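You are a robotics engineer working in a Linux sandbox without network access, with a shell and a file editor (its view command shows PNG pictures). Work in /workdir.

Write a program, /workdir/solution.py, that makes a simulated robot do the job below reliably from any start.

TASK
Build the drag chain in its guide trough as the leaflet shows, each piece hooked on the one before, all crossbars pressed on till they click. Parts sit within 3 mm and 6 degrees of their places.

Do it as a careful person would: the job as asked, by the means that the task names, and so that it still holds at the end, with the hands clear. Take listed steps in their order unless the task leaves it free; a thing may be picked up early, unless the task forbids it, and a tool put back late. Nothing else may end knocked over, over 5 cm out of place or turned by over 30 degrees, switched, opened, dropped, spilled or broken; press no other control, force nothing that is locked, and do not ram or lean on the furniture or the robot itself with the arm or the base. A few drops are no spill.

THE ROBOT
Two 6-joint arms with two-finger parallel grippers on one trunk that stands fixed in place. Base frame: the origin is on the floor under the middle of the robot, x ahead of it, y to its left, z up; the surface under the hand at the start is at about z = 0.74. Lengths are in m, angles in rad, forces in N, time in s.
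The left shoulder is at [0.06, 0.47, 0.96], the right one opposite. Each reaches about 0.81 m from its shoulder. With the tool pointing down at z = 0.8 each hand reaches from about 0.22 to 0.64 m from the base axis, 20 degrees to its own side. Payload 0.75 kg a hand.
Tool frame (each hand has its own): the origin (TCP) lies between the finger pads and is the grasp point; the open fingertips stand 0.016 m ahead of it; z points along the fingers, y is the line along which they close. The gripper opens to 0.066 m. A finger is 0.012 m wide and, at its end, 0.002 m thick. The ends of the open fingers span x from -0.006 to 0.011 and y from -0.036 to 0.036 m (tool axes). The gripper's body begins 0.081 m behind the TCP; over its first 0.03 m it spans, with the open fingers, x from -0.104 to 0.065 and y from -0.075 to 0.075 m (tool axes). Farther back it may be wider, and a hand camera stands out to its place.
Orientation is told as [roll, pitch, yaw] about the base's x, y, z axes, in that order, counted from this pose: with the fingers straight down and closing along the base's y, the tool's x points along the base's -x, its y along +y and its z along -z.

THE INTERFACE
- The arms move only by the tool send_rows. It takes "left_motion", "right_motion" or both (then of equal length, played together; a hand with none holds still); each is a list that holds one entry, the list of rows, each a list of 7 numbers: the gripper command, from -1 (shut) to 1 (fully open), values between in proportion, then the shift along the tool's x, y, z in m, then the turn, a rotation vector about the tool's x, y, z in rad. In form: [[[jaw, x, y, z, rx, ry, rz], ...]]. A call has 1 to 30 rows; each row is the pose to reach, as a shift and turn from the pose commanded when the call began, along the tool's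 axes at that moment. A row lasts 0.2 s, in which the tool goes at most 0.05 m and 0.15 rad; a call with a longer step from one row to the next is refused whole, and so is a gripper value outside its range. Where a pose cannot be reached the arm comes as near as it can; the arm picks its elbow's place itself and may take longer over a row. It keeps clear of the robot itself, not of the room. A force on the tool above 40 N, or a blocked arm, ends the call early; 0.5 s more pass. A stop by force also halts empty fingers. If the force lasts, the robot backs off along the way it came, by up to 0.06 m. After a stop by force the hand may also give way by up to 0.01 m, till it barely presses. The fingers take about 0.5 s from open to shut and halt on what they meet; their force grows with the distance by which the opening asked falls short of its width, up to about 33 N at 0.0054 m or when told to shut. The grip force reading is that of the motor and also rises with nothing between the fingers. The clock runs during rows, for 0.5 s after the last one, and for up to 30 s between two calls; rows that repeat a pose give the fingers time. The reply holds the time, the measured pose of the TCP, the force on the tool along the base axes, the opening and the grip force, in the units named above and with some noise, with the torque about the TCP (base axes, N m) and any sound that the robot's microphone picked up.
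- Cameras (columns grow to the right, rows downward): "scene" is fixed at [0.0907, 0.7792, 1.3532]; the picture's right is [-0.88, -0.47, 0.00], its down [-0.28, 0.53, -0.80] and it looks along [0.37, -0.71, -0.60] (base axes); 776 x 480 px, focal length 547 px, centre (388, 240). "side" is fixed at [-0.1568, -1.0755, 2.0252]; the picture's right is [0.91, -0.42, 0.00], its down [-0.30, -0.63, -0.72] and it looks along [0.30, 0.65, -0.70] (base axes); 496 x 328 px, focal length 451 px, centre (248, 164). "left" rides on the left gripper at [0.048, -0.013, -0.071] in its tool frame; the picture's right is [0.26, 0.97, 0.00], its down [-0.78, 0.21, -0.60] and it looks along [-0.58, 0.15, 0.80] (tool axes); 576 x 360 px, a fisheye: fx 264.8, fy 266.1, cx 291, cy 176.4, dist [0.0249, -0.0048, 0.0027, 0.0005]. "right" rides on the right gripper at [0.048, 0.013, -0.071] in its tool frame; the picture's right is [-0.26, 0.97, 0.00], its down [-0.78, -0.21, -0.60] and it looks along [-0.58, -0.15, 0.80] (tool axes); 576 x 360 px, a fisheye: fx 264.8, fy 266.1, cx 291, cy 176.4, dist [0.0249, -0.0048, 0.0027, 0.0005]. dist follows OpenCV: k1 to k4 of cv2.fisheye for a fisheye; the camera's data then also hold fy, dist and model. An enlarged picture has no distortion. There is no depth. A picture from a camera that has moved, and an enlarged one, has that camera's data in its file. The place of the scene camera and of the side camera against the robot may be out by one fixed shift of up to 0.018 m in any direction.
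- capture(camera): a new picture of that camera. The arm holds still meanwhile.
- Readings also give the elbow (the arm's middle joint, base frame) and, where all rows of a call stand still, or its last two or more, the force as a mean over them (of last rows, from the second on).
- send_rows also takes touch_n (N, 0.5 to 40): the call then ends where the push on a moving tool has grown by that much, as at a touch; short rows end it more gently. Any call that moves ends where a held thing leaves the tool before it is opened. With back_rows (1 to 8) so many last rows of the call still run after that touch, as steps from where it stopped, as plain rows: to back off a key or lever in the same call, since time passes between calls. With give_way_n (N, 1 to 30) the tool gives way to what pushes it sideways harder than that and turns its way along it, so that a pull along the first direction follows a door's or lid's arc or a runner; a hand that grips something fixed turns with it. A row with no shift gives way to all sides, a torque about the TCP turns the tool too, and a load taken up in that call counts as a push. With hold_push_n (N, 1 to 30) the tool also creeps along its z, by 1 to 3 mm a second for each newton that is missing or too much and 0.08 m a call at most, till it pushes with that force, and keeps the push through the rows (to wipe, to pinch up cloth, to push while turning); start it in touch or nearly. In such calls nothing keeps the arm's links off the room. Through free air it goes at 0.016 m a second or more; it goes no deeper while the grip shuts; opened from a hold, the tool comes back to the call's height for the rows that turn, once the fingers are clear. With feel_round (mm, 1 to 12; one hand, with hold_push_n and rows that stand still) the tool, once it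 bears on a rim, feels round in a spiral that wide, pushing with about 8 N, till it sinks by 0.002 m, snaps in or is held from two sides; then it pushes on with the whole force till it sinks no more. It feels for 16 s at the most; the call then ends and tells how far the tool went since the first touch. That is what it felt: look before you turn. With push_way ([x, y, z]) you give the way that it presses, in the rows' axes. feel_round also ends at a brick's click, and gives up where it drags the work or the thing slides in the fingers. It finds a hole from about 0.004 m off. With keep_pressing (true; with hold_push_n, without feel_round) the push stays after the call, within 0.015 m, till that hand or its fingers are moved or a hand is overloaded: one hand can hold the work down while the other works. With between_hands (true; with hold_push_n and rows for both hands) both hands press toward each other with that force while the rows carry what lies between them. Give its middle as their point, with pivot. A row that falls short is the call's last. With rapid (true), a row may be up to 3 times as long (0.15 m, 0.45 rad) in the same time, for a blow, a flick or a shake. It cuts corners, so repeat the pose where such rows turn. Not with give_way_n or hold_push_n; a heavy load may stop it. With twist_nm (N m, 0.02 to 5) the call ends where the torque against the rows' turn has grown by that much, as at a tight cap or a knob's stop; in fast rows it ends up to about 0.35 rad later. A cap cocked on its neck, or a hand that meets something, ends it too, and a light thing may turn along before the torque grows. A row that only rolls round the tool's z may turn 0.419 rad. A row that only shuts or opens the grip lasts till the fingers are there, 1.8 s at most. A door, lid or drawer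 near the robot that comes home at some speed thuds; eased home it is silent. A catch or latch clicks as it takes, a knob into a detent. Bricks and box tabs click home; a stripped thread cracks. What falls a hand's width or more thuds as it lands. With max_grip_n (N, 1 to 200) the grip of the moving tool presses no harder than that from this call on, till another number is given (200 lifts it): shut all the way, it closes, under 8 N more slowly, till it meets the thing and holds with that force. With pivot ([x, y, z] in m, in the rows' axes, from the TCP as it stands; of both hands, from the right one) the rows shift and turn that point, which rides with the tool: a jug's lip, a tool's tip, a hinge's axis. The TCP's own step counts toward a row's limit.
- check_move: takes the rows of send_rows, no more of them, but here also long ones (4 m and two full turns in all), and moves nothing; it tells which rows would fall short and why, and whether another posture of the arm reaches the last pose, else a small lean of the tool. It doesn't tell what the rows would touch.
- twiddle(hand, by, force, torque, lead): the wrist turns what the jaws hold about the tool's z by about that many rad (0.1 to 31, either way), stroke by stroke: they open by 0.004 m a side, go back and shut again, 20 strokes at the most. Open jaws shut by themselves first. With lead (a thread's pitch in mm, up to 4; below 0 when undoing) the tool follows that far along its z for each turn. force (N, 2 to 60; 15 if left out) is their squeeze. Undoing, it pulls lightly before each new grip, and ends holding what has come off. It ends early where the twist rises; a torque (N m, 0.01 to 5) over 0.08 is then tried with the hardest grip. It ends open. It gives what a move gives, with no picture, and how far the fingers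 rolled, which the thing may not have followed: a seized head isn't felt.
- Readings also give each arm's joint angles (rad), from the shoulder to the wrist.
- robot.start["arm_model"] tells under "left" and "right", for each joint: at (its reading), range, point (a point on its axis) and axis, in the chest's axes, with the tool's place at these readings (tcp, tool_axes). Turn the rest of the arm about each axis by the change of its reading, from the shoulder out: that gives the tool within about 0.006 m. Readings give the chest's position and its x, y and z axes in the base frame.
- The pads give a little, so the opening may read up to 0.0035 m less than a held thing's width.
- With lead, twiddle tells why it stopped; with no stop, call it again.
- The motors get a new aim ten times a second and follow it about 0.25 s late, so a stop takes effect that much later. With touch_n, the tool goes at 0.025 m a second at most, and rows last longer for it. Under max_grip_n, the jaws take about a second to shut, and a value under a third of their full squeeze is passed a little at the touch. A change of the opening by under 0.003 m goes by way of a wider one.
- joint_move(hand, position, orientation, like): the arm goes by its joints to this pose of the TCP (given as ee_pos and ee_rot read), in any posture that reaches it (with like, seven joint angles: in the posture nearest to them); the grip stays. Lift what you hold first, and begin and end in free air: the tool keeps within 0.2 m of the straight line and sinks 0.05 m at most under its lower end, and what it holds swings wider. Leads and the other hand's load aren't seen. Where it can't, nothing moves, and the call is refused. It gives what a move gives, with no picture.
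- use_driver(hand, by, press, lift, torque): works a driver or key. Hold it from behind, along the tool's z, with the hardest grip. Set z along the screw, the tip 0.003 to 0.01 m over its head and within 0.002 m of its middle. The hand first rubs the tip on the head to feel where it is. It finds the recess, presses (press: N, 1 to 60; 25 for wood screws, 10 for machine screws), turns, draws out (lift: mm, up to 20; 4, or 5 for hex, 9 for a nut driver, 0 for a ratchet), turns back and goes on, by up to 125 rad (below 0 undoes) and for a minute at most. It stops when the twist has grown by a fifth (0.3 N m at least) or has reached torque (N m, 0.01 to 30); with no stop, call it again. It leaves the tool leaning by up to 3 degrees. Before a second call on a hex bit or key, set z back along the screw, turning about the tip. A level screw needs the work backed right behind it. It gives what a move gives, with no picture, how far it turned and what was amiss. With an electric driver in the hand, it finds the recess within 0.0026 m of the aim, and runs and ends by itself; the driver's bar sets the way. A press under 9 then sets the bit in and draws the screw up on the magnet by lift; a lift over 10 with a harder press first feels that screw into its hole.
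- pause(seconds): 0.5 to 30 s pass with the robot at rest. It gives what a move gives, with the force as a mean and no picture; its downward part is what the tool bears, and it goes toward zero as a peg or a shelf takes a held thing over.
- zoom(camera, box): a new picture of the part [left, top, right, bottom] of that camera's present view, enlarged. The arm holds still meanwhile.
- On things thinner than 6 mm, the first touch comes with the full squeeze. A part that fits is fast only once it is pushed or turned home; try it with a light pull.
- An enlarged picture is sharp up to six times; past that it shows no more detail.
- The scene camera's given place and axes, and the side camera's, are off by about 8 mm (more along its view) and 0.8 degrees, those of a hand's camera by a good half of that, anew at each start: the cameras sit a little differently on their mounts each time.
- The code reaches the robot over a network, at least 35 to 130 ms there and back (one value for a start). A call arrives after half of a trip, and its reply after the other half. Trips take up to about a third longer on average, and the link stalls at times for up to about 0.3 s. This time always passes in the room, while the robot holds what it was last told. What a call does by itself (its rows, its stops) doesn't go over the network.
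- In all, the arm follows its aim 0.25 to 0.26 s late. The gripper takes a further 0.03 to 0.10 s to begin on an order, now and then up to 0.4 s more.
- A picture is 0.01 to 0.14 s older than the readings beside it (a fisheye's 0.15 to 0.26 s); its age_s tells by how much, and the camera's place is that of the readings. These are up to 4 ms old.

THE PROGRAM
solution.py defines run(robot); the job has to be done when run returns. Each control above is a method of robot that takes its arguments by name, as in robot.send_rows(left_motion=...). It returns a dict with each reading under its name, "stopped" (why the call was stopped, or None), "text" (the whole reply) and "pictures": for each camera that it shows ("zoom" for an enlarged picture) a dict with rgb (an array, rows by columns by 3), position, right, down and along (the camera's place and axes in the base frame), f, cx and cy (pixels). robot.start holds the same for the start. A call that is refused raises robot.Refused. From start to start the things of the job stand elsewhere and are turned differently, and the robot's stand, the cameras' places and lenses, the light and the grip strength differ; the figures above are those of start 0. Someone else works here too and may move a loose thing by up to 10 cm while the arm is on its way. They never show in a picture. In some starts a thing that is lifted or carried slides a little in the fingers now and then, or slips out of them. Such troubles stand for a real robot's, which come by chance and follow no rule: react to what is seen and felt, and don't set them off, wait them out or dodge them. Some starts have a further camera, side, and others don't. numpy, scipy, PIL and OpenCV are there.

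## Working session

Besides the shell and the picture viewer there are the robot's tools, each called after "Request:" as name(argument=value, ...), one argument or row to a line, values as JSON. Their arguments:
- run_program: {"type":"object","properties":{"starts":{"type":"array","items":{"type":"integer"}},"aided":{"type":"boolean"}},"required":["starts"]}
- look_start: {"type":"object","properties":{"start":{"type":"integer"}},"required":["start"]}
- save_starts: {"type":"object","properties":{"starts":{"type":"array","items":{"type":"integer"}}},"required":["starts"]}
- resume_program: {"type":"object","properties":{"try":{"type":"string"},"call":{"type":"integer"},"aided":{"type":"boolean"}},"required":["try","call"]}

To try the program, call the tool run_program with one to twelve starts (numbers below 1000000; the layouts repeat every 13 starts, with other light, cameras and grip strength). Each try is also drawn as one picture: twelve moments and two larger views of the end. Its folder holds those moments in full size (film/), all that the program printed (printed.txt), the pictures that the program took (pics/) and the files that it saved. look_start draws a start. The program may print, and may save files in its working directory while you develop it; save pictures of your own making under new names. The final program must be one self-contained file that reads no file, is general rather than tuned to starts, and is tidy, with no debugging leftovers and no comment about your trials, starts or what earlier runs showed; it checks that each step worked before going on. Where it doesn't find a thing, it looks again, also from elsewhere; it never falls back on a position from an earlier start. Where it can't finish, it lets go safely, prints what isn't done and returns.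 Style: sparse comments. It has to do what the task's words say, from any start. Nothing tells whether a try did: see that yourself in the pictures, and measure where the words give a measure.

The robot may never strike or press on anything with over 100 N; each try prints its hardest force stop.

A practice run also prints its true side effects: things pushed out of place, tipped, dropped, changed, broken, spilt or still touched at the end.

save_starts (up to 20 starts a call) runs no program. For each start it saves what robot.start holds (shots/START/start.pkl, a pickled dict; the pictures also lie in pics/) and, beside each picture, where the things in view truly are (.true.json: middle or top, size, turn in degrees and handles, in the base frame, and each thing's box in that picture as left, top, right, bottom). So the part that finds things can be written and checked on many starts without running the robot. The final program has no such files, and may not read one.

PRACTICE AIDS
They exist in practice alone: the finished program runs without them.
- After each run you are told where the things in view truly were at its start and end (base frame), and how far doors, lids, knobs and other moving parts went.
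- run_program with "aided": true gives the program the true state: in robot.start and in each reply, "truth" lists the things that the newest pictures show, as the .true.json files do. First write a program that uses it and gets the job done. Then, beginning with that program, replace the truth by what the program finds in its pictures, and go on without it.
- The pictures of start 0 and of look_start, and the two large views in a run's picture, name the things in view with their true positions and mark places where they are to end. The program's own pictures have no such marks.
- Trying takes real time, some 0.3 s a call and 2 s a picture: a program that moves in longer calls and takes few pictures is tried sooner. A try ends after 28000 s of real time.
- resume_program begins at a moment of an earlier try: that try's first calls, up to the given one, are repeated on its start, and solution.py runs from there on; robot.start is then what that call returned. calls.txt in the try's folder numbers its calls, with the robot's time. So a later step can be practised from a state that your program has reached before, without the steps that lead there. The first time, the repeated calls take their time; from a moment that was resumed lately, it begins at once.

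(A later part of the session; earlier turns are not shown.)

View /workdir/runs/024_start181/film.png

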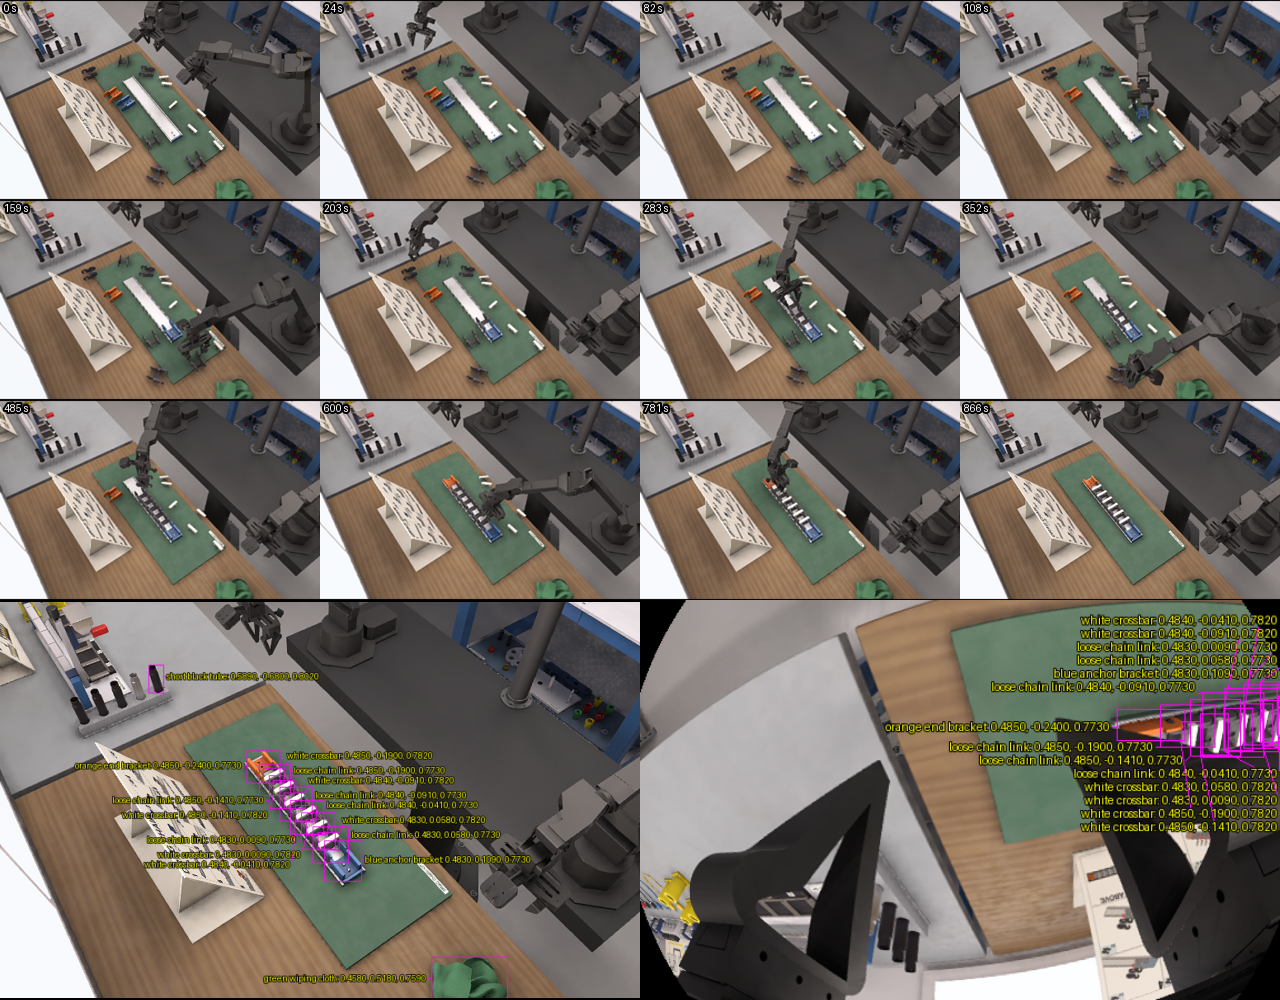

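```bash
cd /workdir && cat src/a_geom.py src/b_shape.py src/c_models.py
```

```text
"""Builds the drag chain: anchor, links, end bracket, then the crossbars.

Poses are 4x4 matrices. Things are located by fitting edge models to pictures.
"""
from contextlib import suppress
from copy import copy
from functools import cache, cached_property
from itertools import product, zip_longest

import cv2
import numpy as np
from scipy.spatial.transform import Rotation

MM = 0.001
DEG = np.pi / 180
UP = np.array([0.0, 0.0, 1.0])
HANDS = ("left", "right")


# ---------------------------------------------------------------- poses

def pose(position=(0, 0, 0), rotation=None):
    T = np.eye(4)
    T[:3, 3] = position
    if rotation is not None:
        T[:3, :3] = rotation
    return T


def rot(vector):
    return cv2.Rodrigues(np.array(vector, float))[0]


def rotvec(R):
    return Rotation.from_matrix(R[:3, :3]).as_rotvec()


def shift(x=0.0, y=0.0, z=0.0):
    return pose((x, y, z))


def turn(x=0.0, y=0.0, z=0.0):
    return pose(rotation=rot((x, y, z)))


def inv(T):
    return pose(-T[:3, :3].T @ T[:3, 3], T[:3, :3].T)


def apply(T, points):
    return np.asarray(points) @ T[:3, :3].T + T[:3, 3]


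def carry(poses, points):
    return points @ np.swapaxes(poses[..., :3, :3], -1, -2) + poses[..., None, :3, 3]


def nudged(T, step):
    """T shifted by step[:3] and turned about its own origin by step[3:], in outer axes."""
    return pose(T[:3, 3] + step[:3], rot(step[3:]) @ T[:3, :3])


def offset(goal, T):
    """The step that nudges T to goal."""
    return np.r_[goal[:3, 3] - T[:3, 3], rotvec(goal[:3, :3] @ T[:3, :3].T)]


def norm(v):
    return np.linalg.norm(v, axis=-1)


def unit(v):
    v = np.asarray(v, float)
    return v / np.maximum(norm(v), 1e-12)[..., None]


def dot(a, b):
    return np.einsum("...i,...i->...", a, b)


def first(entry):
    return entry[0]


def heading(T):
    return np.arctan2(T[1, 0], T[0, 0])


# ---------------------------------------------------------------- shapes

class Shape:
    """Points along a body's edges, and convex solids that tell what it hides. Built in mm."""

    def __init__(self, spacing=1.5):
        self.spacing = spacing
        self.rows, self.solids, self.hulls = [], [], []

    def edge(self, a, b, normal1, normal2, bevel):
        count = max(1, int(round(norm(b - a) / self.spacing)))
        core = -bevel * (normal1 + normal2) / (1 + normal1 @ normal2)
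        for s in (np.arange(count) + 0.5) / count:
            self.rows.append([*(a + s * (b - a) + core) * MM, *unit(b - a), *normal1, *normal2, bevel * MM])

    def loft(self, base, top, bevel=0.3, edges=True, solid=True, hole=False):
        """A body between two outlines with matching corners."""
        base, top = np.array(base, float), np.array(top, float)
        area = np.cross(base, np.roll(base, -1, 0)).sum(0)
        if area @ (top.mean(0) - base.mean(0)) < 0:
            base, top, area = base[::-1], top[::-1], -area
        cap = unit(area)
        sides = unit(np.cross(np.roll(base, -1, 0) - top, np.roll(top, -1, 0) - base))
        if hole:
            sides = -sides
        for i in range(len(base) if edges else 0):
            j = (i + 1) % len(base)
            self.edge(base[i], base[j], -cap, sides[i], bevel)
            self.edge(top[i], top[j], cap, sides[i], bevel)
            if sides[i - 1] @ (base[j] - base[i]) < -1e-6:
                self.edge(base[i], top[i], sides[i - 1], sides[i], bevel)
        if solid and not hole:
            normals = np.vstack([sides, cap, -cap])
            self.solids.append(np.c_[normals, dot(normals, np.vstack([base, top[0], base[0]])) * MM])
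            self.hulls.append(np.vstack([base, top]) * MM)

    def prism(self, outline, axis, low, high, **options):
        outline = np.array(outline, float)
        self.loft(np.insert(outline, axis, low, 1), np.insert(outline, axis, high, 1), **options)

    def box(self, xs, ys, zs, **options):
        self.prism([(xs[0], ys[0]), (xs[1], ys[0]), (xs[1], ys[1]), (xs[0], ys[1])], 2, *zs, **options)

    def done(self):
        rows = np.array(self.rows)
        self.points, self.tangents, self.normal1, self.normal2 = (rows[:, i:i + 3] for i in (0, 3, 6, 9))
        self.bevel = rows[:, 12]
        self.sharp = dot(self.normal1, self.normal2) < 0.8
        self.planes = np.vstack(self.solids)
        self.first_plane = np.cumsum([0] + [len(s) for s in self.solids[:-1]])
        self.corners = np.vstack(self.hulls)
        self.middle = (self.corners.min(0) + self.corners.max(0)) / 2
        self.radius = norm(self.corners - self.middle).max()
        return self

    def outline(self, eye, every=1):
        """Edge points that face the eye: places, outward directions, and which are silhouettes."""
        sight = eye - self.points
        front1, front2 = dot(sight, self.normal1) > 0, dot(sight, self.normal2) > 0
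        rim = front1 != front2
        index = np.flatnonzero(rim | (front1 & self.sharp))[::every]
        rim = rim[index]
        ridge = unit(self.normal1[index] + self.normal2[index])
        out = unit(np.cross(self.tangents[index], sight[index]))
        out *= np.where(dot(out, ridge) < 0, -1, 1)[:, None]
        points = self.points[index] + self.bevel[index, None] * np.where(rim[:, None], out, ridge)
        probes = self.points[index] + (1.42 * self.bevel[index, None] + 0.1 * MM) * ridge
        seen = ~self.hides(probes, eye)
        return points[seen], out[seen], rim[seen]

    def hides(self, points, eye, margin=0.0):
        hidden = np.zeros(len(points), bool)
        sight = unit(points - eye)
        near = np.flatnonzero(norm(np.cross(sight, self.middle - eye)) < self.radius + margin)
        if len(near):
            normals, reach = self.planes[:, :3], self.planes[:, 3] + margin
            start = (normals @ points[near].T - reach[:, None]).astype(np.float32)
            slope = (normals @ eye - reach).astype(np.float32)[:, None] - start
            slope[slope == 0] = 1e-12
            crossing = -start / slope
            enter = np.maximum.reduceat(np.where(slope < 0, crossing, 0), self.first_plane)
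            leave = np.minimum.reduceat(np.where(slope > 0, crossing, 1), self.first_plane)
            hidden[near] = (np.maximum(enter, 0) < np.minimum(leave, 1)).any(0)
        return hidden


def arc(u, v, radius, first, last, count):
    angles = np.radians(np.linspace(first, last, count))
    return list(zip(u + radius * np.cos(angles), v + radius * np.sin(angles)))


def circle(u, v, radius):
    return arc(u, v, radius, 0, 337.5, 16)


def lattice(xs, ys, zs):
    return np.array(list(product(xs, ys, zs))) * MM


# Chain pieces: x runs from the hooks to the studs, z up from the underside.

PITCH = 50 * MM
BAR_WIDTH = 13 * MM
LINK_COUNT = 6
ANCHOR_SEAT = shift(-172 * MM, 0, 6 * MM)
BAR_SEAT = shift(z=15 * MM)
BAR_UNDERSIDE = np.array([0, 0, 12]) * MM
BOARD_LOW, BOARD_HIGH = np.array([-0.39, -0.167]), np.array([0.39, 0.143])
BOARD_THICKNESS = 10 * MM
TABLE_FRONT = -0.202
TROUGH_HALF = np.array([228, 34.5]) * MM
FINGERTIP = np.array([5, 0, 16]) * MM
SIDES = (1, -1)


def add_body(shape, walls, floor, thickness, holes=()):
    for side in SIDES:
        shape.box(walls, (side * 19.75, side * 28), (0, 27))
    shape.box(floor, (-20.5, 20.5), (0, thickness))
    for x in holes:
        shape.prism(circle(x, 0, 3.65), 2, 0, thickness, hole=True, bevel=0.1)


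def add_studs(shape):
    for side in SIDES:
        shape.prism([(7, 0), *arc(25, 17, 17, -90, 90, 11), (7, 34)], 1, side * 19.75, side * 23.4)
        shape.prism(circle(25, 17, 4.9), 1, side * 22.5, side * 28)


def add_hooks(shape):
    nose = arc(-25, 17, 17, 90, 234, 9)
    slot = [(-33.4, 2.5), (-30.4, 7.5), *arc(-25, 17, 5.4, 180, 0, 9), (-19.6, 5), (-17.6, 0)]
    for side in SIDES:
        span = (side * 24.2, side * 28)
        shape.prism([(-7, 0), (-7, 34), *nose, *slot], 1, *span, solid=False)
        shape.box((-19.6, -7), span, (0, 34), edges=False)
        shape.prism([(-30.4, 33), *nose[2:], (-30.4, 6)], 1, *span, edges=False)
        shape.prism([(-30.4, 22.4), (-19.6, 22.4), (-19.6, 34), (-25, 34), (-30.4, 33)], 1, *span, edges=False)


def make_link():
    shape = Shape()
    add_body(shape, (-7, 7), (-7, 16), 3.7)
    add_studs(shape)
    add_hooks(shape)
    return shape.done()


def make_anchor():
    shape = Shape()
    add_body(shape, (-45.2, 7), (-45.2, 7), 4.7, holes=(-33.2, -14.2))
    add_studs(shape)
    return shape.done()


def make_end():
    shape = Shape()
    add_body(shape, (-7, 42.2), (-7, 42.2), 4.7, holes=(12.1, 30.2))
    add_hooks(shape)
    return shape.done()


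def make_bar():
    shape = Shape(0.8)
    shape.box((-6.5, 6.5), (-28, 28), (12, 21), bevel=0.9)
    for side in SIDES:
        leg = [(15, 0), (16.8, 0), (19.15, 2.8), (19.15, 13), (15, 13)]
        shape.prism([(side * y, z) for y, z in leg], 0, -6.5, 6.5, bevel=0.1)
    return shape.done()


def make_trough():
    shape = Shape(5.0)
    shape.box((-228, 228), (-34.4, 34.4), (0, 6))
    for side in SIDES:
        wall = [(29, 6), (35, 6), (35, 12.3), (33.1, 15), (30.9, 15), (29, 12.3)]
        shape.prism([(side * y, z) for y, z in wall], 0, -228, 228, bevel=0.2)
    shape.spacing = 1.0
    shape.box((-228, -221), (-29, 29), (6, 20), bevel=0.6)
    for x in (-205.2, -186.2):
        shape.prism(circle(x, 0, 2.9), 2, 6.2, 18.5, bevel=0.7)
    return shape.done()


def make_board():
    """Its one hull is the label, the only part of it that is not green."""
    shape = Shape(2.5)
    shape.box(*np.c_[BOARD_LOW, BOARD_HIGH] / MM, (-BOARD_THICKNESS / MM, 0), bevel=1.0)
    shape.done().hulls = [lattice((-381, -279), (-164, -152), (0,))]
    return shape


def make_fingers(gap):
    shape = Shape(1.0)
    tip = np.array([(0, 0, 16), (10, 0, 16), (10, 1.6, 16), (0, 1.6, 16)])
    taper = np.array([(-13.3, 3.7, -36.5), (3.3, 3.7, -36.5), (7.3, 16.3, -36.5), (-9, 20, -36.5)])
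    for side in SIDES:
        flip, place = np.array([1, side, 1]), (0, gap / MM / 2, 0)
        shape.loft((tip + 2.4 * taper + place) * flip, (tip + place) * flip, bevel=0.1)
        shape.box((0, 30), side * (place[1] + np.array([3, 40])), (-75, -38), edges=False)
    return shape.done()


SHAPES = {"anchor": make_anchor(), "link": make_link(), "end": make_end(), "bar": make_bar()}
TROUGH, BOARD = make_trough(), make_board()
FINGER = np.vstack([lattice((-1, 5, 11), (0, 3), (16,)), lattice((-4, 4, 12), (1, 7), (8,)),
                    lattice((-8, 2, 13), (2, 12), (-2,)), lattice((-13, 1, 15), (3, 18), (-14,)),
                    lattice((-17, 20), (5, 27), (-30,)), lattice((-24, 28), (7, 38), (-50,))])
PALM = np.vstack([lattice((-30, 30), (-75, -50, 50, 75), (-81,)), lattice((0,), (-75, 75), (-81,)),
                  lattice((-104, -80, -55), (-35, 0, 35), (-92,)), lattice((65,), (-35, 0, 35), (-62,))])
PALM_WAKE = np.vstack([PALM - (0, 0, back * MM) for back in (0, 35, 70, 100)])
STAND_FRONT, STAND_TOP = 0.185, 0.85
HAND = np.vstack([lattice((-1, 11), (-36, 36), (16,)), PALM])
```

```bash
cd /workdir && cat src/d_view.py src/e_kin.py src/f_estimate.py src/h_calibrate.py
```

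```text
# ---------------------------------------------------------------- pictures

SLIDE_LIMIT = 60
COLOUR_SHARE = {"anchor": 0.25, "end": 0.08, "link": 0.15, "bar": 0.3}
LENIENCY = {"anchor": 0.0, "end": 0.0, "link": 0.08, "bar": -0.05}


class View:
    """An undistorted picture and the camera's pose as the robot tells it."""

    def __init__(self, picture):
        self.rgb = np.ascontiguousarray(picture["rgb"], np.uint8)
        self.f = picture["f"]
        self.centre = np.array([picture["cx"], picture["cy"]]) - 0.5
        axes = np.array([picture["right"], picture["down"], picture["along"]]).T
        self.told = pose(picture["position"], Rotation.from_matrix(axes).as_matrix())
        self.size = np.array(self.rgb.shape[1::-1])
        self.tone = cv2.GaussianBlur(16 * np.sqrt(self.rgb.astype(np.float32) + 8), (0, 0), 0.8)
        self.block([])

    def project(self, points):
        return self.f * points[..., :2] / np.maximum(points[..., 2:], 1e-3) + self.centre

    def ray(self, pixel):
        return unit(np.r_[(np.asarray(pixel) - self.centre) / self.f, 1.0])

    def inside(self, pixels, margin=3):
        return ((pixels >= margin) & (pixels <= self.size - 1 - margin)).all(-1)

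    def sample(self, image, pixels):
        pixels = pixels.astype(np.float32)
        return cv2.remap(image, pixels[..., 0], pixels[..., 1], cv2.INTER_LINEAR, borderMode=cv2.BORDER_REPLICATE)

    def visible(self, shape, T, others=(), every=1):
        """Edge points of a shape at T (camera frame): places, pixels, pixel normals, silhouette flags."""
        points, out, rim = shape.outline(inv(T)[:3, 3], every)
        points, out = apply(T, points), out @ T[:3, :3].T
        keep = (points[:, 2] > 0.02) & self.inside(self.project(points))
        points, out, rim = points[keep], out[keep], rim[keep]
        for other, place, margin in [*others, *self.blockers]:
            back = inv(place)
            keep = ~other.hides(apply(back, points), back[:3, 3], margin)
            points, out, rim = points[keep], out[keep], rim[keep]
        return points, self.project(points), unit(out[:, :2]), rim

    def edges_near(self, pixels, normals, reach, count=4):
        """Distances along each normal to the strongest like-directed edges, and their strengths."""
        steps = np.arange(-reach - 2, reach + 3)
        line = pixels[:, None] + steps[:, None] * normals[:, None]
        side = 1.5 * normals[:, None, ::-1] * (1, -1)
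        left, mid, right = (self.sample(self.tone, line + k * side) for k in (-1, 0, 1))
        profile = (left + mid + right) / 3
        across = norm(profile[:, 2:] - profile[:, :-2]) / 2
        along = norm(left - right)[:, 2:-2] / 3
        return crests(across, steps[2:-2], along < 0.6 * across[:, 1:-1], count)

    @property
    def pose(self):
        return self.arm.place(self.q) @ self.arm.camera

    @cached_property
    def chroma(self):
        r, g, b = np.moveaxis(cv2.GaussianBlur(self.rgb.astype(np.float32), (0, 0), 1.0) + 6, 2, 0)
        return np.dstack([(g - r) / (g + r), (b - g) / (b + g)])

    @cached_property
    def green(self):
        share = np.minimum(self.chroma[..., 0], (self.chroma[..., 0] - 1.5 * self.chroma[..., 1]) / 2)
        return np.clip((share - 0.03) / 0.06, 0, 1)

    @cached_property
    def grey(self):
        return (np.abs(self.chroma - (0, 0.02)) < 0.07).all(-1)

    @cached_property
    def colours(self):
        """For each kind of part, the pixels that have its colour."""
        cyan, blue = np.moveaxis(self.chroma, 2, 0)
        light = cv2.GaussianBlur(self.rgb.mean(2), (0, 0), 1.0)
        board = np.median(light[self.green > 0.5]) if self.green.mean() > 0.03 else np.median(light)
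        return {"anchor": (cyan > 0.03) & (blue > 0.05) & (cyan + blue > 0.15), "end": cyan + blue < -0.36,
                "link": self.grey & (light < 1.25 * board), "bar": self.grey & (light > min(1.2 * board, 215))}

    def merit(self, kind, fit, trust=0.0):
        """A fit's score, lessened down to the share `trust` where the picture lacks the part's colour."""
        if kind not in self.colours or not fit.score:
            return fit.score
        inside = self.cover([(SHAPES[kind], fit.T)], -1) & (self.clear > 0)
        pale = self.chroma.sum(2) < -0.07 if kind == "end" else self.grey
        masks = self.colours[kind], self.colours[kind] | pale
        own, filled = (mask[inside].sum() / (inside.sum() + 1) for mask in masks)
        return fit.score * max(trust, min(1, own / COLOUR_SHARE[kind]) * min(1, filled / 0.8)) + LENIENCY[kind]

    @cached_property
    def contours(self):
        return cv2.Canny(np.uint8(self.tone - 8), 12, 24, L2gradient=True) > 0

    def clutter(self, shape, T):
        """The edges within a shape's outline that are not its own, as a share of its own."""
        rest = np.uint8(self.cover([(shape, T)], -2) * self.clear)
        _, pixels, normals, _ = self.visible(shape, T)
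        length = shape.spacing * MM * self.f / norm(T[:3, 3])
        for pixel, half in zip(pixels + 0.5, 0.6 * length * normals[:, ::-1] * (1, -1)):
            cv2.line(rest, np.int32(pixel - half), np.int32(pixel + half), 0, 5)
        return rest[self.contours].sum() / (len(pixels) * length + 1)

    def stands_out(self, kind, T, others):
        """False where the part's colour runs on beyond its outline, as on paper, or where it is the board's label."""
        body = [(SHAPES[kind], T)]
        ring = self.cover(body, 10) & ~self.cover(body + others, 3) & (self.clear > 0)
        label = self.cover([other for other in others if other[0] is BOARD], 4)[self.cover(body)]
        return self.colours[kind][ring].sum() <= (0.2 if kind == "bar" else 0.5) * ring.sum() and label.mean() < 0.7

    def share(self, shape, T, others=()):
        """How much of a shape's outline is in plain sight."""
        if not self.inside(self.project(apply(T, shape.corners))).any():
            return 0.0
        return len(self.visible(shape, T, others, 4)[0]) / max(len(shape.outline(inv(T)[:3, 3], 4)[0]), 1)

    def ground(self, pixel, height):
        """The point at this height that a pixel shows."""
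        eye = self.pose
        ray = eye[:3, :3] @ self.ray(pixel)
        return eye[:3, 3] + ray * (height - eye[2, 3]) / min(ray[2], -0.02)

    def block(self, blockers):
        """Sets the (shape, pose, margin) bodies that hide part of the picture."""
        self.blockers = blockers
        self.clear = np.float32(~self.cover(blockers, 6))

    def cover(self, bodies, grow=0):
        """The pixels that these bodies take up."""
        mask = np.zeros(self.rgb.shape[:2], np.uint8)
        for shape, T, *_ in bodies:
            for hull in shape.hulls:
                points = apply(T, hull)
                if points[:, 2].max() > 0.02:
                    cv2.fillConvexPoly(mask, cv2.convexHull(np.int32(np.round(self.project(points)))), 1)
        kernel = np.ones((2 * abs(grow) + 1,) * 2, np.uint8)
        return (cv2.dilate if grow > 0 else cv2.erode)(mask, kernel) > 0

    @cached_property
    def edge_maps(self):
        """At half size, for eight directions: how near a clear edge of that direction is."""
        small = cv2.resize(self.tone, None, fx=0.5, fy=0.5, interpolation=cv2.INTER_AREA)
        gx, gy = cv2.Sobel(small, -1, 1, 0) / 12, cv2.Sobel(small, -1, 0, 1) / 12
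        xx, yy, xy = dot(gx, gx), dot(gy, gy), dot(gx, gy)
        angle, size = 0.5 * np.arctan2(2 * xy, xx - yy), np.sqrt(xx + yy)
        grid = np.dstack(np.meshgrid(np.arange(size.shape[1]), np.arange(size.shape[0])))
        across = np.dstack([np.cos(angle), np.sin(angle)])
        crest = clarity(size) * (size >= np.maximum(self.sample(size, grid + across), self.sample(size, grid - across)))
        maps = []
        for k in range(8):
            layer = (crest * np.cos(angle - k * np.pi / 8) ** 20).astype(np.float32)
            layer = cv2.GaussianBlur(cv2.dilate(layer, np.ones((3, 3))), (0, 0), 1.0)
            maps.append(np.pad(layer, SLIDE_LIMIT))
        return np.array(maps)

    def mute(self, bodies):
        """Takes the edges of known bodies out of the edge maps."""
        for body in bodies:
            _, pixels, normals, _ = self.visible(*body[:2], [other for other in bodies if other is not body])
            for k, centre in zip(directions(normals), np.int32(pixels / 2) + SLIDE_LIMIT):
                for layer in (k - 1, k, k - 7):
                    cv2.circle(self.edge_maps[layer], centre, 3, 0, -1)

    def slide(self, pixels, normals, rim, reach):
        """The shift of these edge pixels, within reach, that matches the picture best; and how well."""
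        r = int(min(reach / 2, SLIDE_LIMIT - 1))
        corners = np.round(pixels / 2 - 0.25).astype(int) + SLIDE_LIMIT - r
        trust = np.where(rim, 1.0, 0.4).tolist()
        total = np.zeros((2 * r + 1, 2 * r + 1), np.float32)
        for k, (u, v), w in zip(directions(normals), corners.tolist(), trust):
            total += w * self.edge_maps[k, v:v + 2 * r + 1, u:u + 2 * r + 1]
        v, u = np.unravel_index(total.argmax(), total.shape)
        return 2.0 * np.array([u - r, v - r]), total[v, u] / max(sum(trust), 1)


def directions(normals):
    return (np.round(np.arctan2(normals[:, 1], normals[:, 0]) * 8 / np.pi).astype(int) % 8).tolist()


def crests(profile, places, valid, count):
    """The highest peaks of each row: where they lie and how high they are."""
    a, b, c = profile[:, :-2], profile[:, 1:-1], profile[:, 2:]
    height = np.where((b >= a) & (b > c) & valid, b, 0)
    best = np.argsort(-height, axis=1)[:, :count]
    places = places + np.clip(0.5 * (a - c) / np.minimum(a - 2 * b + c, -1e-6), -1, 1)
    return np.take_along_axis(places, best, 1), np.take_along_axis(height, best, 1)


def clarity(strength):
    excess = np.maximum(strength - 1.5, 0)
    return excess / (excess + 4)


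class Fit:
    """A pose (camera frame), the share of its edges that the picture shows, and its certainty."""

    def __init__(self, T, score=0.0, count=0, information=None):
        self.T, self.score, self.count = T, score, count
        self.information = np.zeros((6, 6)) if information is None else information


def slopes(view, points, normals, origin):
    """How far each edge pixel moves along its normal for a step of the body about origin."""
    along = np.c_[normals, -dot(normals, points[:, :2]) / points[:, 2]] * (view.f / points[:, 2:])
    return np.c_[along, np.cross(points - origin, along)]


def belief(place_sd, turn_sd, axes=None):
    """Information matrix for a pose known to these deviations along the given axes."""
    axes = np.eye(3) if axes is None else axes[:3, :3]
    weights = np.r_[np.ones(3) / np.square(place_sd), np.ones(3) / np.square(turn_sd)]
    return both(axes) @ np.diag(weights) @ both(axes).T


def refine(view, shape, T, prior, reaches, others=(), every=1):
    """Moves T till the shape's edges lie on the picture's; prior ties it to where it began."""
    expected, fit = T, Fit(T)
    for reach in reaches:
        points, pixels, normals, rim = view.visible(shape, T, others, every)
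        if len(points) < 12:
            return Fit(T)
        places, strengths = view.edges_near(pixels, normals, reach)
        clear = clarity(strengths)
        trust = np.where(rim, 1.0, 0.5)
        body = apply(inv(T), points)
        for spread in np.geomspace(0.6 * reach, max(0.2 * reach, 0.8), 5):
            points = apply(T, body)
            misses = places - dot(view.project(points) - pixels, normals)[:, None]
            votes = clear * np.exp(-0.5 * (misses / spread) ** 2)
            votes *= (trust / (votes.sum(1) + 0.25))[:, None]
            J = slopes(view, points, normals, T[:3, 3])
            scale = every / (2.0 * spread) ** 2
            information = scale * (J.T * votes.sum(1)) @ J
            pull = scale * J.T @ (votes * misses).sum(1) + prior @ offset(expected, T)
            T = nudged(T, np.linalg.solve(information + prior, pull))
        hits = (clear * np.exp(-0.5 * (misses / 1.3) ** 2)).max(1)
        fit = Fit(T, hits @ trust / trust.sum(), len(points) * every, information)
    return fit


# ---------------------------------------------------------------- kinematics

JOINTS = [0, 1, 3, 4, 5, 6]
JOINT_AXES = np.eye(3)[[2, 1, 1, 0, 1, 0]]
TOOL_DOWN = np.diag([-1.0, 1.0, -1.0])


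class Linkage:
    """Waist, shoulder, elbow and a spherical wrist; all angles are zero when stretched along x."""

    def __init__(self, model, chest):
        points = np.array(model["point"])[JOINTS] + chest
        tool = pose(model["tcp"] + chest, np.array(model["tool_axes"]).T)
        self.shoulder = points[1]
        self.upper, self.fore = norm(points[2] - points[1]), norm(points[4] - points[2])
        self.hand = norm(tool[:3, 3] - points[4])
        q = self.solve(tool)
        signs = np.sign(dot(self.forward(q)[1][3:].T, np.array(model["axis"])[JOINTS]))
        ends = q + signs * (np.array(model["range"])[JOINTS].T - np.array(model["at"])[JOINTS])
        self.low, self.high = ends.min(0), ends.max(0)

    def forward(self, q):
        """The tool's pose and its Jacobian."""
        R, points, axes = np.eye(3), [self.shoulder], []
        for axis, angle, length in zip(JOINT_AXES, q, (0, self.upper, self.fore, 0, 0, self.hand)):
            R = R @ rot(axis * angle)
            axes.append(R @ axis)
            points.append(points[-1] + length * R[:, 0])
        tip = points.pop()
        return pose(tip, R) @ turn(y=np.pi / 2), np.c_[np.cross(axes, tip - points), axes].T

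    def solve(self, T):
        """Joint angles for one pose or many. The elbow comes out straight where a pose is too far."""
        pointing = T[..., :3, 2]
        reach = T[..., :3, 3] - self.hand * pointing - self.shoulder
        a, b = self.upper, self.fore
        bend = np.arccos(np.clip((dot(reach, reach) - a * a - b * b) / (2 * a * b), -1, 1))
        rise = np.arcsin(unit(reach)[..., 2]) + np.arctan2(b * np.sin(bend), a + b * np.cos(bend))
        ahead = unit(reach * (1, 1, 0))
        fore = np.cos(rise - bend)[..., None] * ahead + np.sin(rise - bend)[..., None] * UP
        elbow_axis, wrist_axis = np.cross(UP, ahead), np.cross(fore, pointing)
        return np.stack([np.arctan2(reach[..., 1], reach[..., 0]), -rise, bend,
                         np.arctan2(dot(np.cross(elbow_axis, wrist_axis), fore), dot(elbow_axis, wrist_axis)),
                         np.arctan2(norm(wrist_axis), dot(fore, pointing)),
                         np.arctan2(dot(wrist_axis, T[..., :3, 0]), dot(wrist_axis, T[..., :3, 1]))], -1)

    def freedom(self, q):
        """A measure (rad) of the room left to the joint limits, a straight elbow and a straight wrist."""
        limits = np.minimum(q - self.low, self.high - q).min(-1)
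        return np.minimum.reduce([2 * limits, q[..., 2], q[..., 4]])


# ---------------------------------------------------------------- estimation

class Estimate:
    """A Kalman filter over the errors of both arms and the poses of all things."""

    def __init__(self):
        self.cov = np.zeros((0, 0))
        self.members = []

    def enrol(self, member, deviations):
        slot = slice(len(self.cov), len(self.cov) + len(deviations))
        self.cov = np.pad(self.cov, (0, len(deviations)))
        self.members.append((member, slot))
        self.loosen(slot, deviations)
        return slot

    def loosen(self, slot, deviations, keep=1.0):
        self.cov[slot] *= keep
        self.cov[:, slot] *= keep
        self.cov[slot, slot] += np.diag(np.square(deviations))

    def rows(self, *blocks):
        H = np.zeros((len(blocks[0][1]), len(self.cov)))
        for slot, block in blocks:
            H[:, slot] += block
        return H

    def spread(self, H):
        return H @ self.cov @ H.T

    def update(self, H, information, pull):
        link = self.cov @ H.T
        gain = link @ np.linalg.inv(np.eye(len(H)) + information @ H @ link)
        self.cov -= gain @ information @ link.T
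        self.cov = (self.cov + self.cov.T) / 2
        step = gain @ pull
        for member, slot in self.members:
            member.absorb(step[slot])


def deviations(place, angle):
    return np.r_[np.ones(3) * place, np.ones(3) * angle]


def lever(arm):
    """Carries a small motion over to a point that rides along at this offset."""
    M = np.eye(6)
    M[:3, 3:] = np.cross(np.eye(3), arm).T
    return M


def both(R):
    return np.kron(np.eye(2), R[:3, :3])


# ---------------------------------------------------------------- camera mount and board

def calibrate_camera(arm, views):
    """Finds where the camera sits from the fingers, which alone stay sharp in the mean of many views."""
    view = copy(views[0])
    view.block([])
    view.tone = np.mean([v.tone for v in views], 0)
    view.tone += 1.5 * norm(np.std([v.tone for v in views], 0))[..., None]
    fits = [fit_fingers(view, inv(arm.told_camera), reach) for reach in (35, 65, 110)]
    best = max(fits, key=lambda fit: fit.score)
    arm.camera = inv(best.T)
    for view in views:
        view.block([(make_fingers(view.gap), best.T, 0.7 * MM)])
    dbg('fingers', arm.name, round(best.score, 2)) #D
    return best.score > 0.55


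def fit_fingers(view, T, first_reach):
    fingers = make_fingers(view.gap)
    for reach in (first_reach, 30, 20):
        points, pixels, normals, rim = view.visible(fingers, T)
        body = apply(inv(T), points)
        planes, misses = [], []
        for side in SIDES:
            near = rim & (body[:, 2] > 0) & (body[:, 1] * side > 0)
            tip = apply(T, FINGERTIP + (0, side * view.gap / 2, 0))
            ray = view.ray(view.project(tip) + view.slide(pixels[near], normals[near], rim[near], reach)[0])
            planes.append(np.eye(3) - np.outer(ray, ray))
            misses.append(-planes[-1] @ tip)
        T = pose(np.linalg.lstsq(np.vstack(planes), np.hstack(misses), rcond=None)[0]) @ T
    return refine(view, Fingertips(fingers), T, belief(3 * MM, 0.005), (10, 6, 4, 3))


class Fingertips:
    def __init__(self, fingers):
        self.fingers = fingers

    def outline(self, eye, every=1):
        points, out, rim = self.fingers.outline(eye, every)
        keep = rim & (points[:, 2] > -12 * MM)
        return points[keep], out[keep], rim[keep]


class Shoreline:
    """Where the green of the board ends: at its rim and at the trough."""

    def __init__(self):
        rows = []
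        for low, high, z, sign in ((BOARD_LOW, BOARD_HIGH, 0, 1), (-TROUGH_HALF, TROUGH_HALF, 13 * MM, -1)):
            corners = np.array([(low[0], low[1], z), (high[0], low[1], z), (high[0], high[1], z), (low[0], high[1], z)])
            for a, b in zip(corners, np.roll(corners, -1, 0)):
                out = sign * unit(np.cross(b - a, UP))
                rows += [[*p, *out, *unit(b - a)] for p in np.linspace(a, b, int(norm(b - a) / (5 * MM)))[1:-1]]
        self.points, self.out, self.tangents = np.split(np.array(rows), 3, 1)

    def outline(self, eye, every=1):
        out = unit(np.cross(self.tangents, eye - self.points))
        return self.points, out * np.sign(dot(out, self.out))[:, None], np.ones(len(out), bool)


class GreenView(View):
    """A view whose only edges lead from green to something else."""

    def __init__(self, view):
        self.__dict__.update(view.__dict__)

    def edges_near(self, pixels, normals, reach, count=2):
        run = max(4, reach // 2)
        steps = np.arange(-reach - run - 1, reach + run + 2)
        sums = np.cumsum(self.sample(self.green, pixels[:, None] + steps[:, None] * normals[:, None]), 1)
        drop = (2 * sums[:, run:-run] - sums[:, :-2 * run] - sums[:, 2 * run:]) / run
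        return crests(20 * drop, steps[run + 1:-run - 1] + 0.5, drop[:, 1:-1] > 0.6, count)


SHORELINE = Shoreline()


def plan_view(views, grid, layer):
    """The sum of a layer of the pictures at these points, and how many pictures show each."""
    total, count = np.zeros((2, *grid.shape[:2]), np.float32)
    for view in views:
        pixels = view.project(apply(inv(view.pose), grid))
        seen = view.inside(pixels) * view.sample(view.clear, pixels)
        total += seen * view.sample(np.float32(layer(view)), pixels)
        count += seen
    return total, count


def rough_kit_pose(views):
    """Lays the green of all views on a plan of the table and matches the board against it."""
    grid = np.dstack(np.meshgrid(np.arange(-0.2, 1.1, 0.01), np.arange(-0.9, 0.9, 0.01), [BOARD_Z], indexing="ij"))
    total, count = plan_view(views, grid, lambda view: 2 * view.green - 1)
    half = 42
    patch = grid[:2 * half + 1, :2 * half + 1] - grid[half, half]
    matches = []
    for yaw in np.arange(0, 360, 2) * DEG:
        local = apply(turn(z=-yaw), patch)[..., :2]
        beyond = np.maximum(BOARD_LOW - local, local - BOARD_HIGH).max(-1)
        pattern = np.where(beyond < 0, 1 - 3 * (np.abs(local) < TROUGH_HALF).all(-1), -1.0 * (beyond < 0.03))
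        match = cv2.matchTemplate(total / (count + 0.5), np.float32(pattern), cv2.TM_CCORR)
        i, j = np.unravel_index(match.argmax(), match.shape)
        matches.append((match[i, j] / np.abs(pattern).sum(), pose(grid[i + half, j + half]) @ turn(z=yaw)))
    return max(matches, key=first)
```

```bash
cd /workdir && cat src/i_bench.py
```

```text
# ---------------------------------------------------------------- what stands where

COUNTS = {"anchor": 1, "link": LINK_COUNT, "end": 1, "bar": LINK_COUNT}
UPRIGHT = np.eye(4)
STANCES = {kind: [UPRIGHT, turn(x=np.pi / 2), turn(x=-np.pi / 2), turn(x=np.pi)] for kind in COUNTS}
STANCES["bar"] = [UPRIGHT, turn(y=np.pi / 2), turn(y=np.pi)]
FLAT = deviations((8 * MM, 8 * MM, 0.3 * MM), (0.3 * DEG, 0.3 * DEG, 10 * DEG))
ASKEW = deviations((8 * MM, 8 * MM, 2 * MM), 10 * DEG)
PERCHED = deviations(10 * MM, 10 * DEG)
PLACED = deviations(1.5 * MM, 1.5 * DEG)
SIGHTING = deviations((0.15 * MM, 0.15 * MM, 0.3 * MM), 0.15 * DEG)
PLAY = deviations((MM, MM, 10 * MM), (10 * DEG, 10 * DEG, DEG))
GOOD_FIT, CLEAR_FIT = 0.42, 0.58
ALONG = np.arange(-0.42, 0.42, 0.005)
LEAFLET_LEAN = 0.4


class Thing:
    def __init__(self, kind, shape, estimate):
        self.kind, self.shape, self.estimate = kind, shape, estimate
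        self.T = np.eye(4)
        self.state = "lost"
        self.tumbled, self.askew, self.unchecked = False, False, True
        self.doubts = 0
        self.failed_grasps = []
        self.carrier = self.mount = None
        self.slot = estimate.enrol(self, ASKEW)

    def absorb(self, step):
        self.T = nudged(self.T, step)

    def put(self, T, spread, state="loose"):
        self.T, self.state = T, state
        self.askew, self.unchecked, self.doubts = spread[3] > 5 * DEG, True, 0
        self.estimate.loosen(self.slot, spread, keep=0.0)

    def bad_luck(self, grasp):
        return sum(0.5 + 1.5 * (failed.width == grasp.width) + 3 * (failed is grasp) for failed in self.failed_grasps)

    def merit(self, view, fit, trust=0.0):
        """A crossbar's top is plain, whereas its underside has edges, many of them white on white."""
        merit = view.merit(self.kind, fit, trust)
        if self.kind != "bar" or self.state == "fitted" or merit < 0.3:
            return merit
        bonus, allowed = (0.12, 0.45) if fit.T[:3, 2] @ unit(fit.T[:3, 3]) > 0.3 else (0, 0.17)
        return merit + bonus - max(view.clutter(self.shape, fit.T) - allowed, 0)

    @property
    def middle(self):
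        return apply(self.T, self.shape.middle)


class Bench:
    """Keeps track of the kit and the parts. A part is lost, loose, held or fitted."""

    def __init__(self, estimate, kit_pose):
        self.estimate = estimate
        self.board, self.trough = Thing("board", BOARD, estimate), Thing("trough", TROUGH, estimate)
        self.board.put(kit_pose, deviations((0.02, 0.02, 1e-4), (1e-4, 1e-4, 3 * DEG)))
        self.leaflet = np.ones(len(ALONG))
        self.parts = [Thing(kind, SHAPES[kind], estimate) for kind, count in COUNTS.items() for _ in range(count)]

    def those(self, *states, kind=None):
        return [part for part in self.parts if part.state in states and kind in (None, part.kind)]

    def beyond_board(self, points):
        local = apply(inv(self.board.T), points)[..., :2]
        return np.maximum(BOARD_LOW - local, local - BOARD_HIGH).max(-1)

    def in_lane(self, part):
        points = apply(inv(self.trough.T) @ part.T, part.shape.points)[:, :2]
        return (np.abs(points) < TROUGH_HALF + 3 * MM).all(1).any()

    def expect(self, view, thing):
        """A thing's pose in the camera frame, how that depends on the estimate, and its covariance."""
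        arm, back = view.arm, inv(view.pose)
        carried = lever(thing.T[:3, 3] - arm.place(view.q)[:3, 3]) @ arm.sensitivity(view.q)
        H = both(back) @ self.estimate.rows((thing.slot, np.eye(6)), (arm.slot, -carried))
        return back @ thing.T, H, self.estimate.spread(H)

    def learn(self, H, expected, prior, fit, noise):
        pull = (fit.information + prior) @ offset(fit.T, expected)
        blur = np.linalg.inv(np.eye(6) + fit.information * np.square(noise))
        self.estimate.update(H, blur @ fit.information, blur @ pull)

    def bodies(self, view, but=None):
        back = inv(view.pose)
        things = [self.board, self.trough, *self.those("loose", "fitted")]
        return [(thing.shape, back @ thing.T, 0.0) for thing in things if thing is not but]

    def align(self, view, reaches, noise):
        """Matches the green of the board, which works from far off."""
        expected, H, spread = self.expect(view, self.board)
        prior = np.linalg.inv(spread + np.diag(noise ** 2))
        fit = refine(GreenView(view), SHORELINE, expected, prior, reaches)
        if fit.count > 30:
            self.learn(H, expected, prior, fit, noise)
        return fit.score

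    def track(self, view, thing):
        """Refits a thing near its known pose: True if it is there, False if not, None if out of sight."""
        expected, H, spread = self.expect(view, thing)
        others = self.bodies(view, thing)
        if thing in self.parts and view.share(thing.shape, expected, others) < 0.15:
            return None
        noise = SIGHTING * max(1, norm(expected[:3, 3]) / 0.15)
        prior = np.linalg.inv(spread + np.diag(noise ** 2))
        doubt = 2.5 * view.f * np.sqrt(np.trace(spread[:2, :2])) / norm(expected[:3, 3])
        fit = refine(view, thing.shape, expected, prior, (int(np.clip(doubt, 4, 25)), 4, 3), others)
        thing.kind == 'trough' and fit.count > 200 and fit.score < .35 and dbg('      trough', fit.count, round(fit.score, 2)) #D
        if fit.count < 30:
            return None
        if thing.merit(view, fit, 0.85) < GOOD_FIT:
            return None if view.share(thing.shape, expected, others) < 0.6 else False
        self.learn(H, expected, prior, fit, noise)
        return True

    def clear_fit(self, view, part, starts, spread):
        """The best fit of a part from these poses, if it is a clear match."""
        back, others = inv(view.pose), self.bodies(view, part)
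        prior = belief(spread[:3], spread[3:], back)
        fits = [refine(view, part.shape, back @ start, prior, (16, 10, 6, 3), others, every=2) for start in starts]
        for merit, fit in sorted(((part.merit(view, fit), fit) for fit in fits), key=first, reverse=True):
            if merit > CLEAR_FIT and self.credible(view, part, fit.T, others):
                dbg('refit', part.kind, part.state, round(merit, 2), apply(view.pose @ fit.T, part.shape.middle) / MM, six(offset(view.pose @ fit.T, part.T))) #D
                return fit
        return None

    def recover(self, view, part):
        """Gives a part that doesn't match a second chance, from its seat or tipped a little."""
        start = part.carrier.T @ part.mount if part.state == "fitted" else part.T
        tips, spread = ((0, -15 * DEG, 15 * DEG), ASKEW) if part.askew else ((0,), PLACED)
        starts = [pose(part.middle) @ turn(x, y) @ pose(-part.middle) @ start for x, y in product(tips, tips)]
        fit = self.clear_fit(view, part, starts, spread)
        if fit:
            self.estimate.loosen(part.slot, spread / 2)
            expected, H, _ = self.expect(view, part)
            self.learn(H, expected, 0, fit, SIGHTING)
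        return fit is not None

    def observe(self, view):
        """Brings everything up to date from one picture and returns the parts it showed."""
        view.arm.wander(view.q)
        self.track(view, self.board)
        self.track(view, self.trough)
        seen = []
        parts = sorted(self.those("loose", "fitted"), key=lambda part: norm(part.middle - view.pose[:3, 3]))
        for part, there in [(part, self.track(view, part)) for part in parts]:
            if there or there is not None and self.recover(view, part):
                seen.append(part)
                part.doubts = 0
            elif there is not None and part.state == "fitted":
                part.doubts += 1
                dbg('DOUBT', part.kind, part.middle / MM, part.doubts) #D
            elif there is not None:
                part.state, part.unchecked = "lost", True
                dbg('LOST', part.kind, part.middle / MM) #D
        return seen + self.discover(view)

    def refind_trough(self, view):
        """Looks for the trough to either side of where it was, and takes the chain along."""
        before, chain = self.trough.T, self.those("fitted")
        expected = inv(view.pose) @ before
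        prior = belief(np.array([1, 5, 0.1]) * MM, np.array([0.02, 0.02, 2]) * DEG, expected)
        starts = [expected @ shift(y=aside * MM) for aside in range(-20, 21, 4)]
        fits = [refine(view, TROUGH, start, prior, (12, 6, 3),
                       [(part.shape, start @ inv(before) @ part.T, 0.0) for part in chain]) for start in starts]
        score, T = max(((fit.score * (fit.count > 100), fit.T) for fit in fits), key=first)
        if score > CLEAR_FIT and norm(offset(T, expected)[:3]) > 2 * MM:
            dbg('TROUGH MOVED', score, six(offset(view.pose @ T, before))) #D
            for thing in [self.trough, *chain]:
                thing.T = view.pose @ T @ inv(before) @ thing.T
            self.jostle(1.5 * MM)

    def jostle(self, by=0.8 * MM):
        """Work on the chain may have shifted the trough and what is in it, each part within its play."""
        self.estimate.loosen(self.trough.slot, deviations((0.5 * MM, 0.5 * MM, 0), (0, 0, 0.15 * DEG)))
        for part in self.those("fitted"):
            self.estimate.loosen(part.slot, deviations((by, by, 0), (0, 0, 0.4 * DEG)))
        for part in self.those("fitted"):
            seat = part.carrier.T @ part.mount
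            carried = lever(seat[:3, 3] - part.carrier.T[:3, 3])
            H = self.estimate.rows((part.slot, np.eye(6)), (part.carrier.slot, -carried))
            self.estimate.update(H, np.diag(PLAY ** -2), offset(seat, part.T) / PLAY ** 2)

    def discover(self, view):
        found = []
        for kind in COUNTS:
            for spot in self.spots(view, kind) if self.those("lost", kind=kind) else ():
                for part in sorted(self.those("lost", kind=kind), key=lambda part: norm(part.middle - spot))[:1]:
                    if self.locate(view, part, spot):
                        found.append(part)
        return found

    def spots(self, view, kind):
        """Places where a patch of this kind's colour and size belongs to no known thing."""
        height = BOARD_Z + SHAPES[kind].middle[2]
        per_mm = MM * view.f / max(view.pose[2, 3] - height, 0.1) / 4
        open_ground = view.clear * ~view.cover(self.bodies(view), 3)

        def small(mask):
            return cv2.resize(mask * open_ground, None, fx=0.25, fy=0.25, interpolation=cv2.INTER_AREA)

        grey = cv2.GaussianBlur(small(view.grey), (0, 0), 4 * per_mm) > 0.5
        core = cv2.distanceTransform(np.uint8(grey), cv2.DIST_L2, 3) > 36 * per_mm
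        backdrop = cv2.distanceTransform(np.uint8(~core), cv2.DIST_L2, 3) < 40 * per_mm
        size = (8 if kind == "bar" else 20) * per_mm
        mask = small(view.colours[kind]) * ~backdrop
        heat = cv2.GaussianBlur(mask, (0, 0), size, borderType=cv2.BORDER_CONSTANT)
        for _ in range(10):
            _, top, _, pixel = cv2.minMaxLoc(heat)
            if top < 0.8 * COLOUR_SHARE[kind]:
                return
            cv2.circle(heat, pixel, int(20 * per_mm + size), 0, -1)
            spot = view.ground(4 * np.array(pixel) + 1.5, height)
            if self.on_table(spot):
                yield spot

    def on_table(self, points):
        ahead = apply(inv(self.board.T), points)[..., 1] > TABLE_FRONT - 0.01
        return ahead & (self.beyond_board(points) < 0.16) & (self.before_leaflet(points) > 0.003)

    def map_leaflet(self, views):
        """The leaflet is the large grey patch behind the board."""
        behind = np.arange(BOARD_HIGH[1] + 0.01, 0.45, 0.005)
        grid = apply(self.board.T, np.dstack(np.meshgrid(ALONG, behind, [-BOARD_THICKNESS], indexing="ij")))
        total, count = plan_view(views, grid, lambda view: view.grey)
        paper = np.uint8(cv2.blur(np.float32(total >= 0.7 * count), (3, 3)) > 0.4)
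        paper = cv2.morphologyEx(paper, cv2.MORPH_CLOSE, np.ones((3, 3)))
        paper = cv2.morphologyEx(paper, cv2.MORPH_OPEN, np.ones((15, 13))) & (count > 0.5)
        foot = np.where(paper.sum(1) > 5, behind[paper.argmax(1)], 1.0)
        self.leaflet = cv2.erode(foot, np.ones((7, 1))).ravel()

    def before_leaflet(self, points):
        x, y, z = np.moveaxis(apply(inv(self.board.T), points), -1, 0)
        return np.interp(x, ALONG, self.leaflet, 1, 1) + LEAFLET_LEAN * z - y

    def locate(self, view, part, spot):
        """Searches all headings and stances of a part round a spot."""
        shape, back, others = part.shape, inv(view.pose), self.bodies(view, part)
        reach = 25 * MM * view.f / norm(apply(back, spot))
        best = GOOD_FIT + 0.05, None
        for stance in STANCES[part.kind] if part.tumbled else STANCES[part.kind][:1 + (part.kind == "bar")]:
            rough = []
            for yaw in np.arange(0, 360, 12) * DEG:
                T = pose(spot) @ turn(z=yaw) @ stance @ pose(-shape.middle)
                _, pixels, normals, rim = view.visible(shape, back @ T, every=3)
                if len(pixels) > 25:
                    slip, score = view.slide(pixels, normals, rim, reach)
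                    moved = view.ground(view.project(apply(back, spot)) + slip, spot[2])
                    rough.append((score, pose(moved - spot) @ T))
            for score, T in sorted(rough, key=first)[-4:]:
                for start, spread in self.restings(view, shape, T) if score > 0.2 else ():
                    prior = belief(spread[:3], spread[3:], back)
                    wide = int(np.clip(reach / 4, 6, 20))
                    fit = refine(view, shape, back @ start, prior, (wide, wide // 2, 3), others, every=2)
                    merit = part.merit(view, fit) - 0.02 * (spread is ASKEW) - 0.02 * (stance is not UPRIGHT)
                    if merit > best[0] and self.credible(view, part, fit.T, others):
                        best = merit, view.pose @ fit.T
            if best[0] > 0.6 and part.kind != "bar":
                break
        part.found = best[0]; best[1] is None or dbg('found', part.kind, apply(best[1], shape.middle) / MM, round(best[0], 2)) #D
        if best[1] is not None:
            edge = np.abs(self.beyond_board(apply(best[1], shape.middle))) < shape.radius
            part.put(best[1], ASKEW if edge else FLAT)
            self.track(view, part)
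        return best[1] is not None

    def rummage(self, view, part, spot):
        """Searches for a part that lies any way up on top of other things."""
        shape, back, stances = part.shape, inv(view.pose), STANCES[part.kind]
        chance, lean = np.random.default_rng(0), (40 if part.kind == "bar" else 18) * DEG
        pixel = view.project(apply(back, spot))
        view.mute(self.bodies(view))
        rough = []
        for i in range(4000):
            stance = turn(*chance.normal(0, lean, 2)) @ turn(z=chance.uniform(0, 2 * np.pi)) @ stances[i % len(stances)]
            stance, height = stance @ pose(-shape.middle), BOARD_Z + chance.uniform(15, 58) * MM
            _, pixels, normals, rim = view.visible(shape, back @ pose(view.ground(pixel, height)) @ stance, every=4)
            if len(pixels) > 30:
                slip, score = view.slide(pixels, normals, rim, 2 * SLIDE_LIMIT)
                rough.append((score, pose(view.ground(pixel + slip, height)) @ stance))
        fit = self.clear_fit(view, part, [T for _, T in sorted(rough, key=first)[-60:]], PERCHED)
        if fit:
            part.put(view.pose @ fit.T, PERCHED)
            self.track(view, part)
        return fit is not None

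    def credible(self, view, part, T, others):
        """False for a match (camera frame) that is half hidden, off the table, or really another thing."""
        middle = apply(view.pose @ T, part.shape.middle)
        twins = [other for other in self.those("loose", "fitted", kind=part.kind) if other is not part]
        apart = np.array((12, 12, 60) if part.kind == "bar" else 30) * MM
        return (self.on_table(middle) and all(norm((middle - twin.middle) / apart) > 1 for twin in twins)
                and view.share(part.shape, T, others) > 0.6 and view.stands_out(part.kind, T, others))

    def restings(self, view, shape, T):
        """Ways to rest that look like T: on the board, on the table, or tipped over the board's edge."""
        middle, R = apply(T, shape.middle), T[:3, :3]
        pixel = view.project(apply(inv(view.pose), middle))
        beyond = self.beyond_board(middle)

        def on(level, rotation):
            height = level - ((shape.corners - shape.middle) @ rotation.T)[:, 2].min()
            return pose(view.ground(pixel, height), rotation) @ pose(-shape.middle)

        if beyond < 15 * MM:
            yield on(BOARD_Z, R), FLAT
        if beyond > 0:
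            yield on(TABLE_Z, R), FLAT
        if -25 * MM < beyond < shape.radius:
            outward = unit([self.beyond_board(middle + MM * axis) - beyond for axis in np.eye(3)])
            sideways = R[:, 1] * np.sign(R[:, 1] @ outward)
            for way, angle in ((outward, 14), (sideways, 18), (outward, 30)):
                yield on(TABLE_Z, rot(np.cross(UP, way) * angle * DEG) @ R), ASKEW
```

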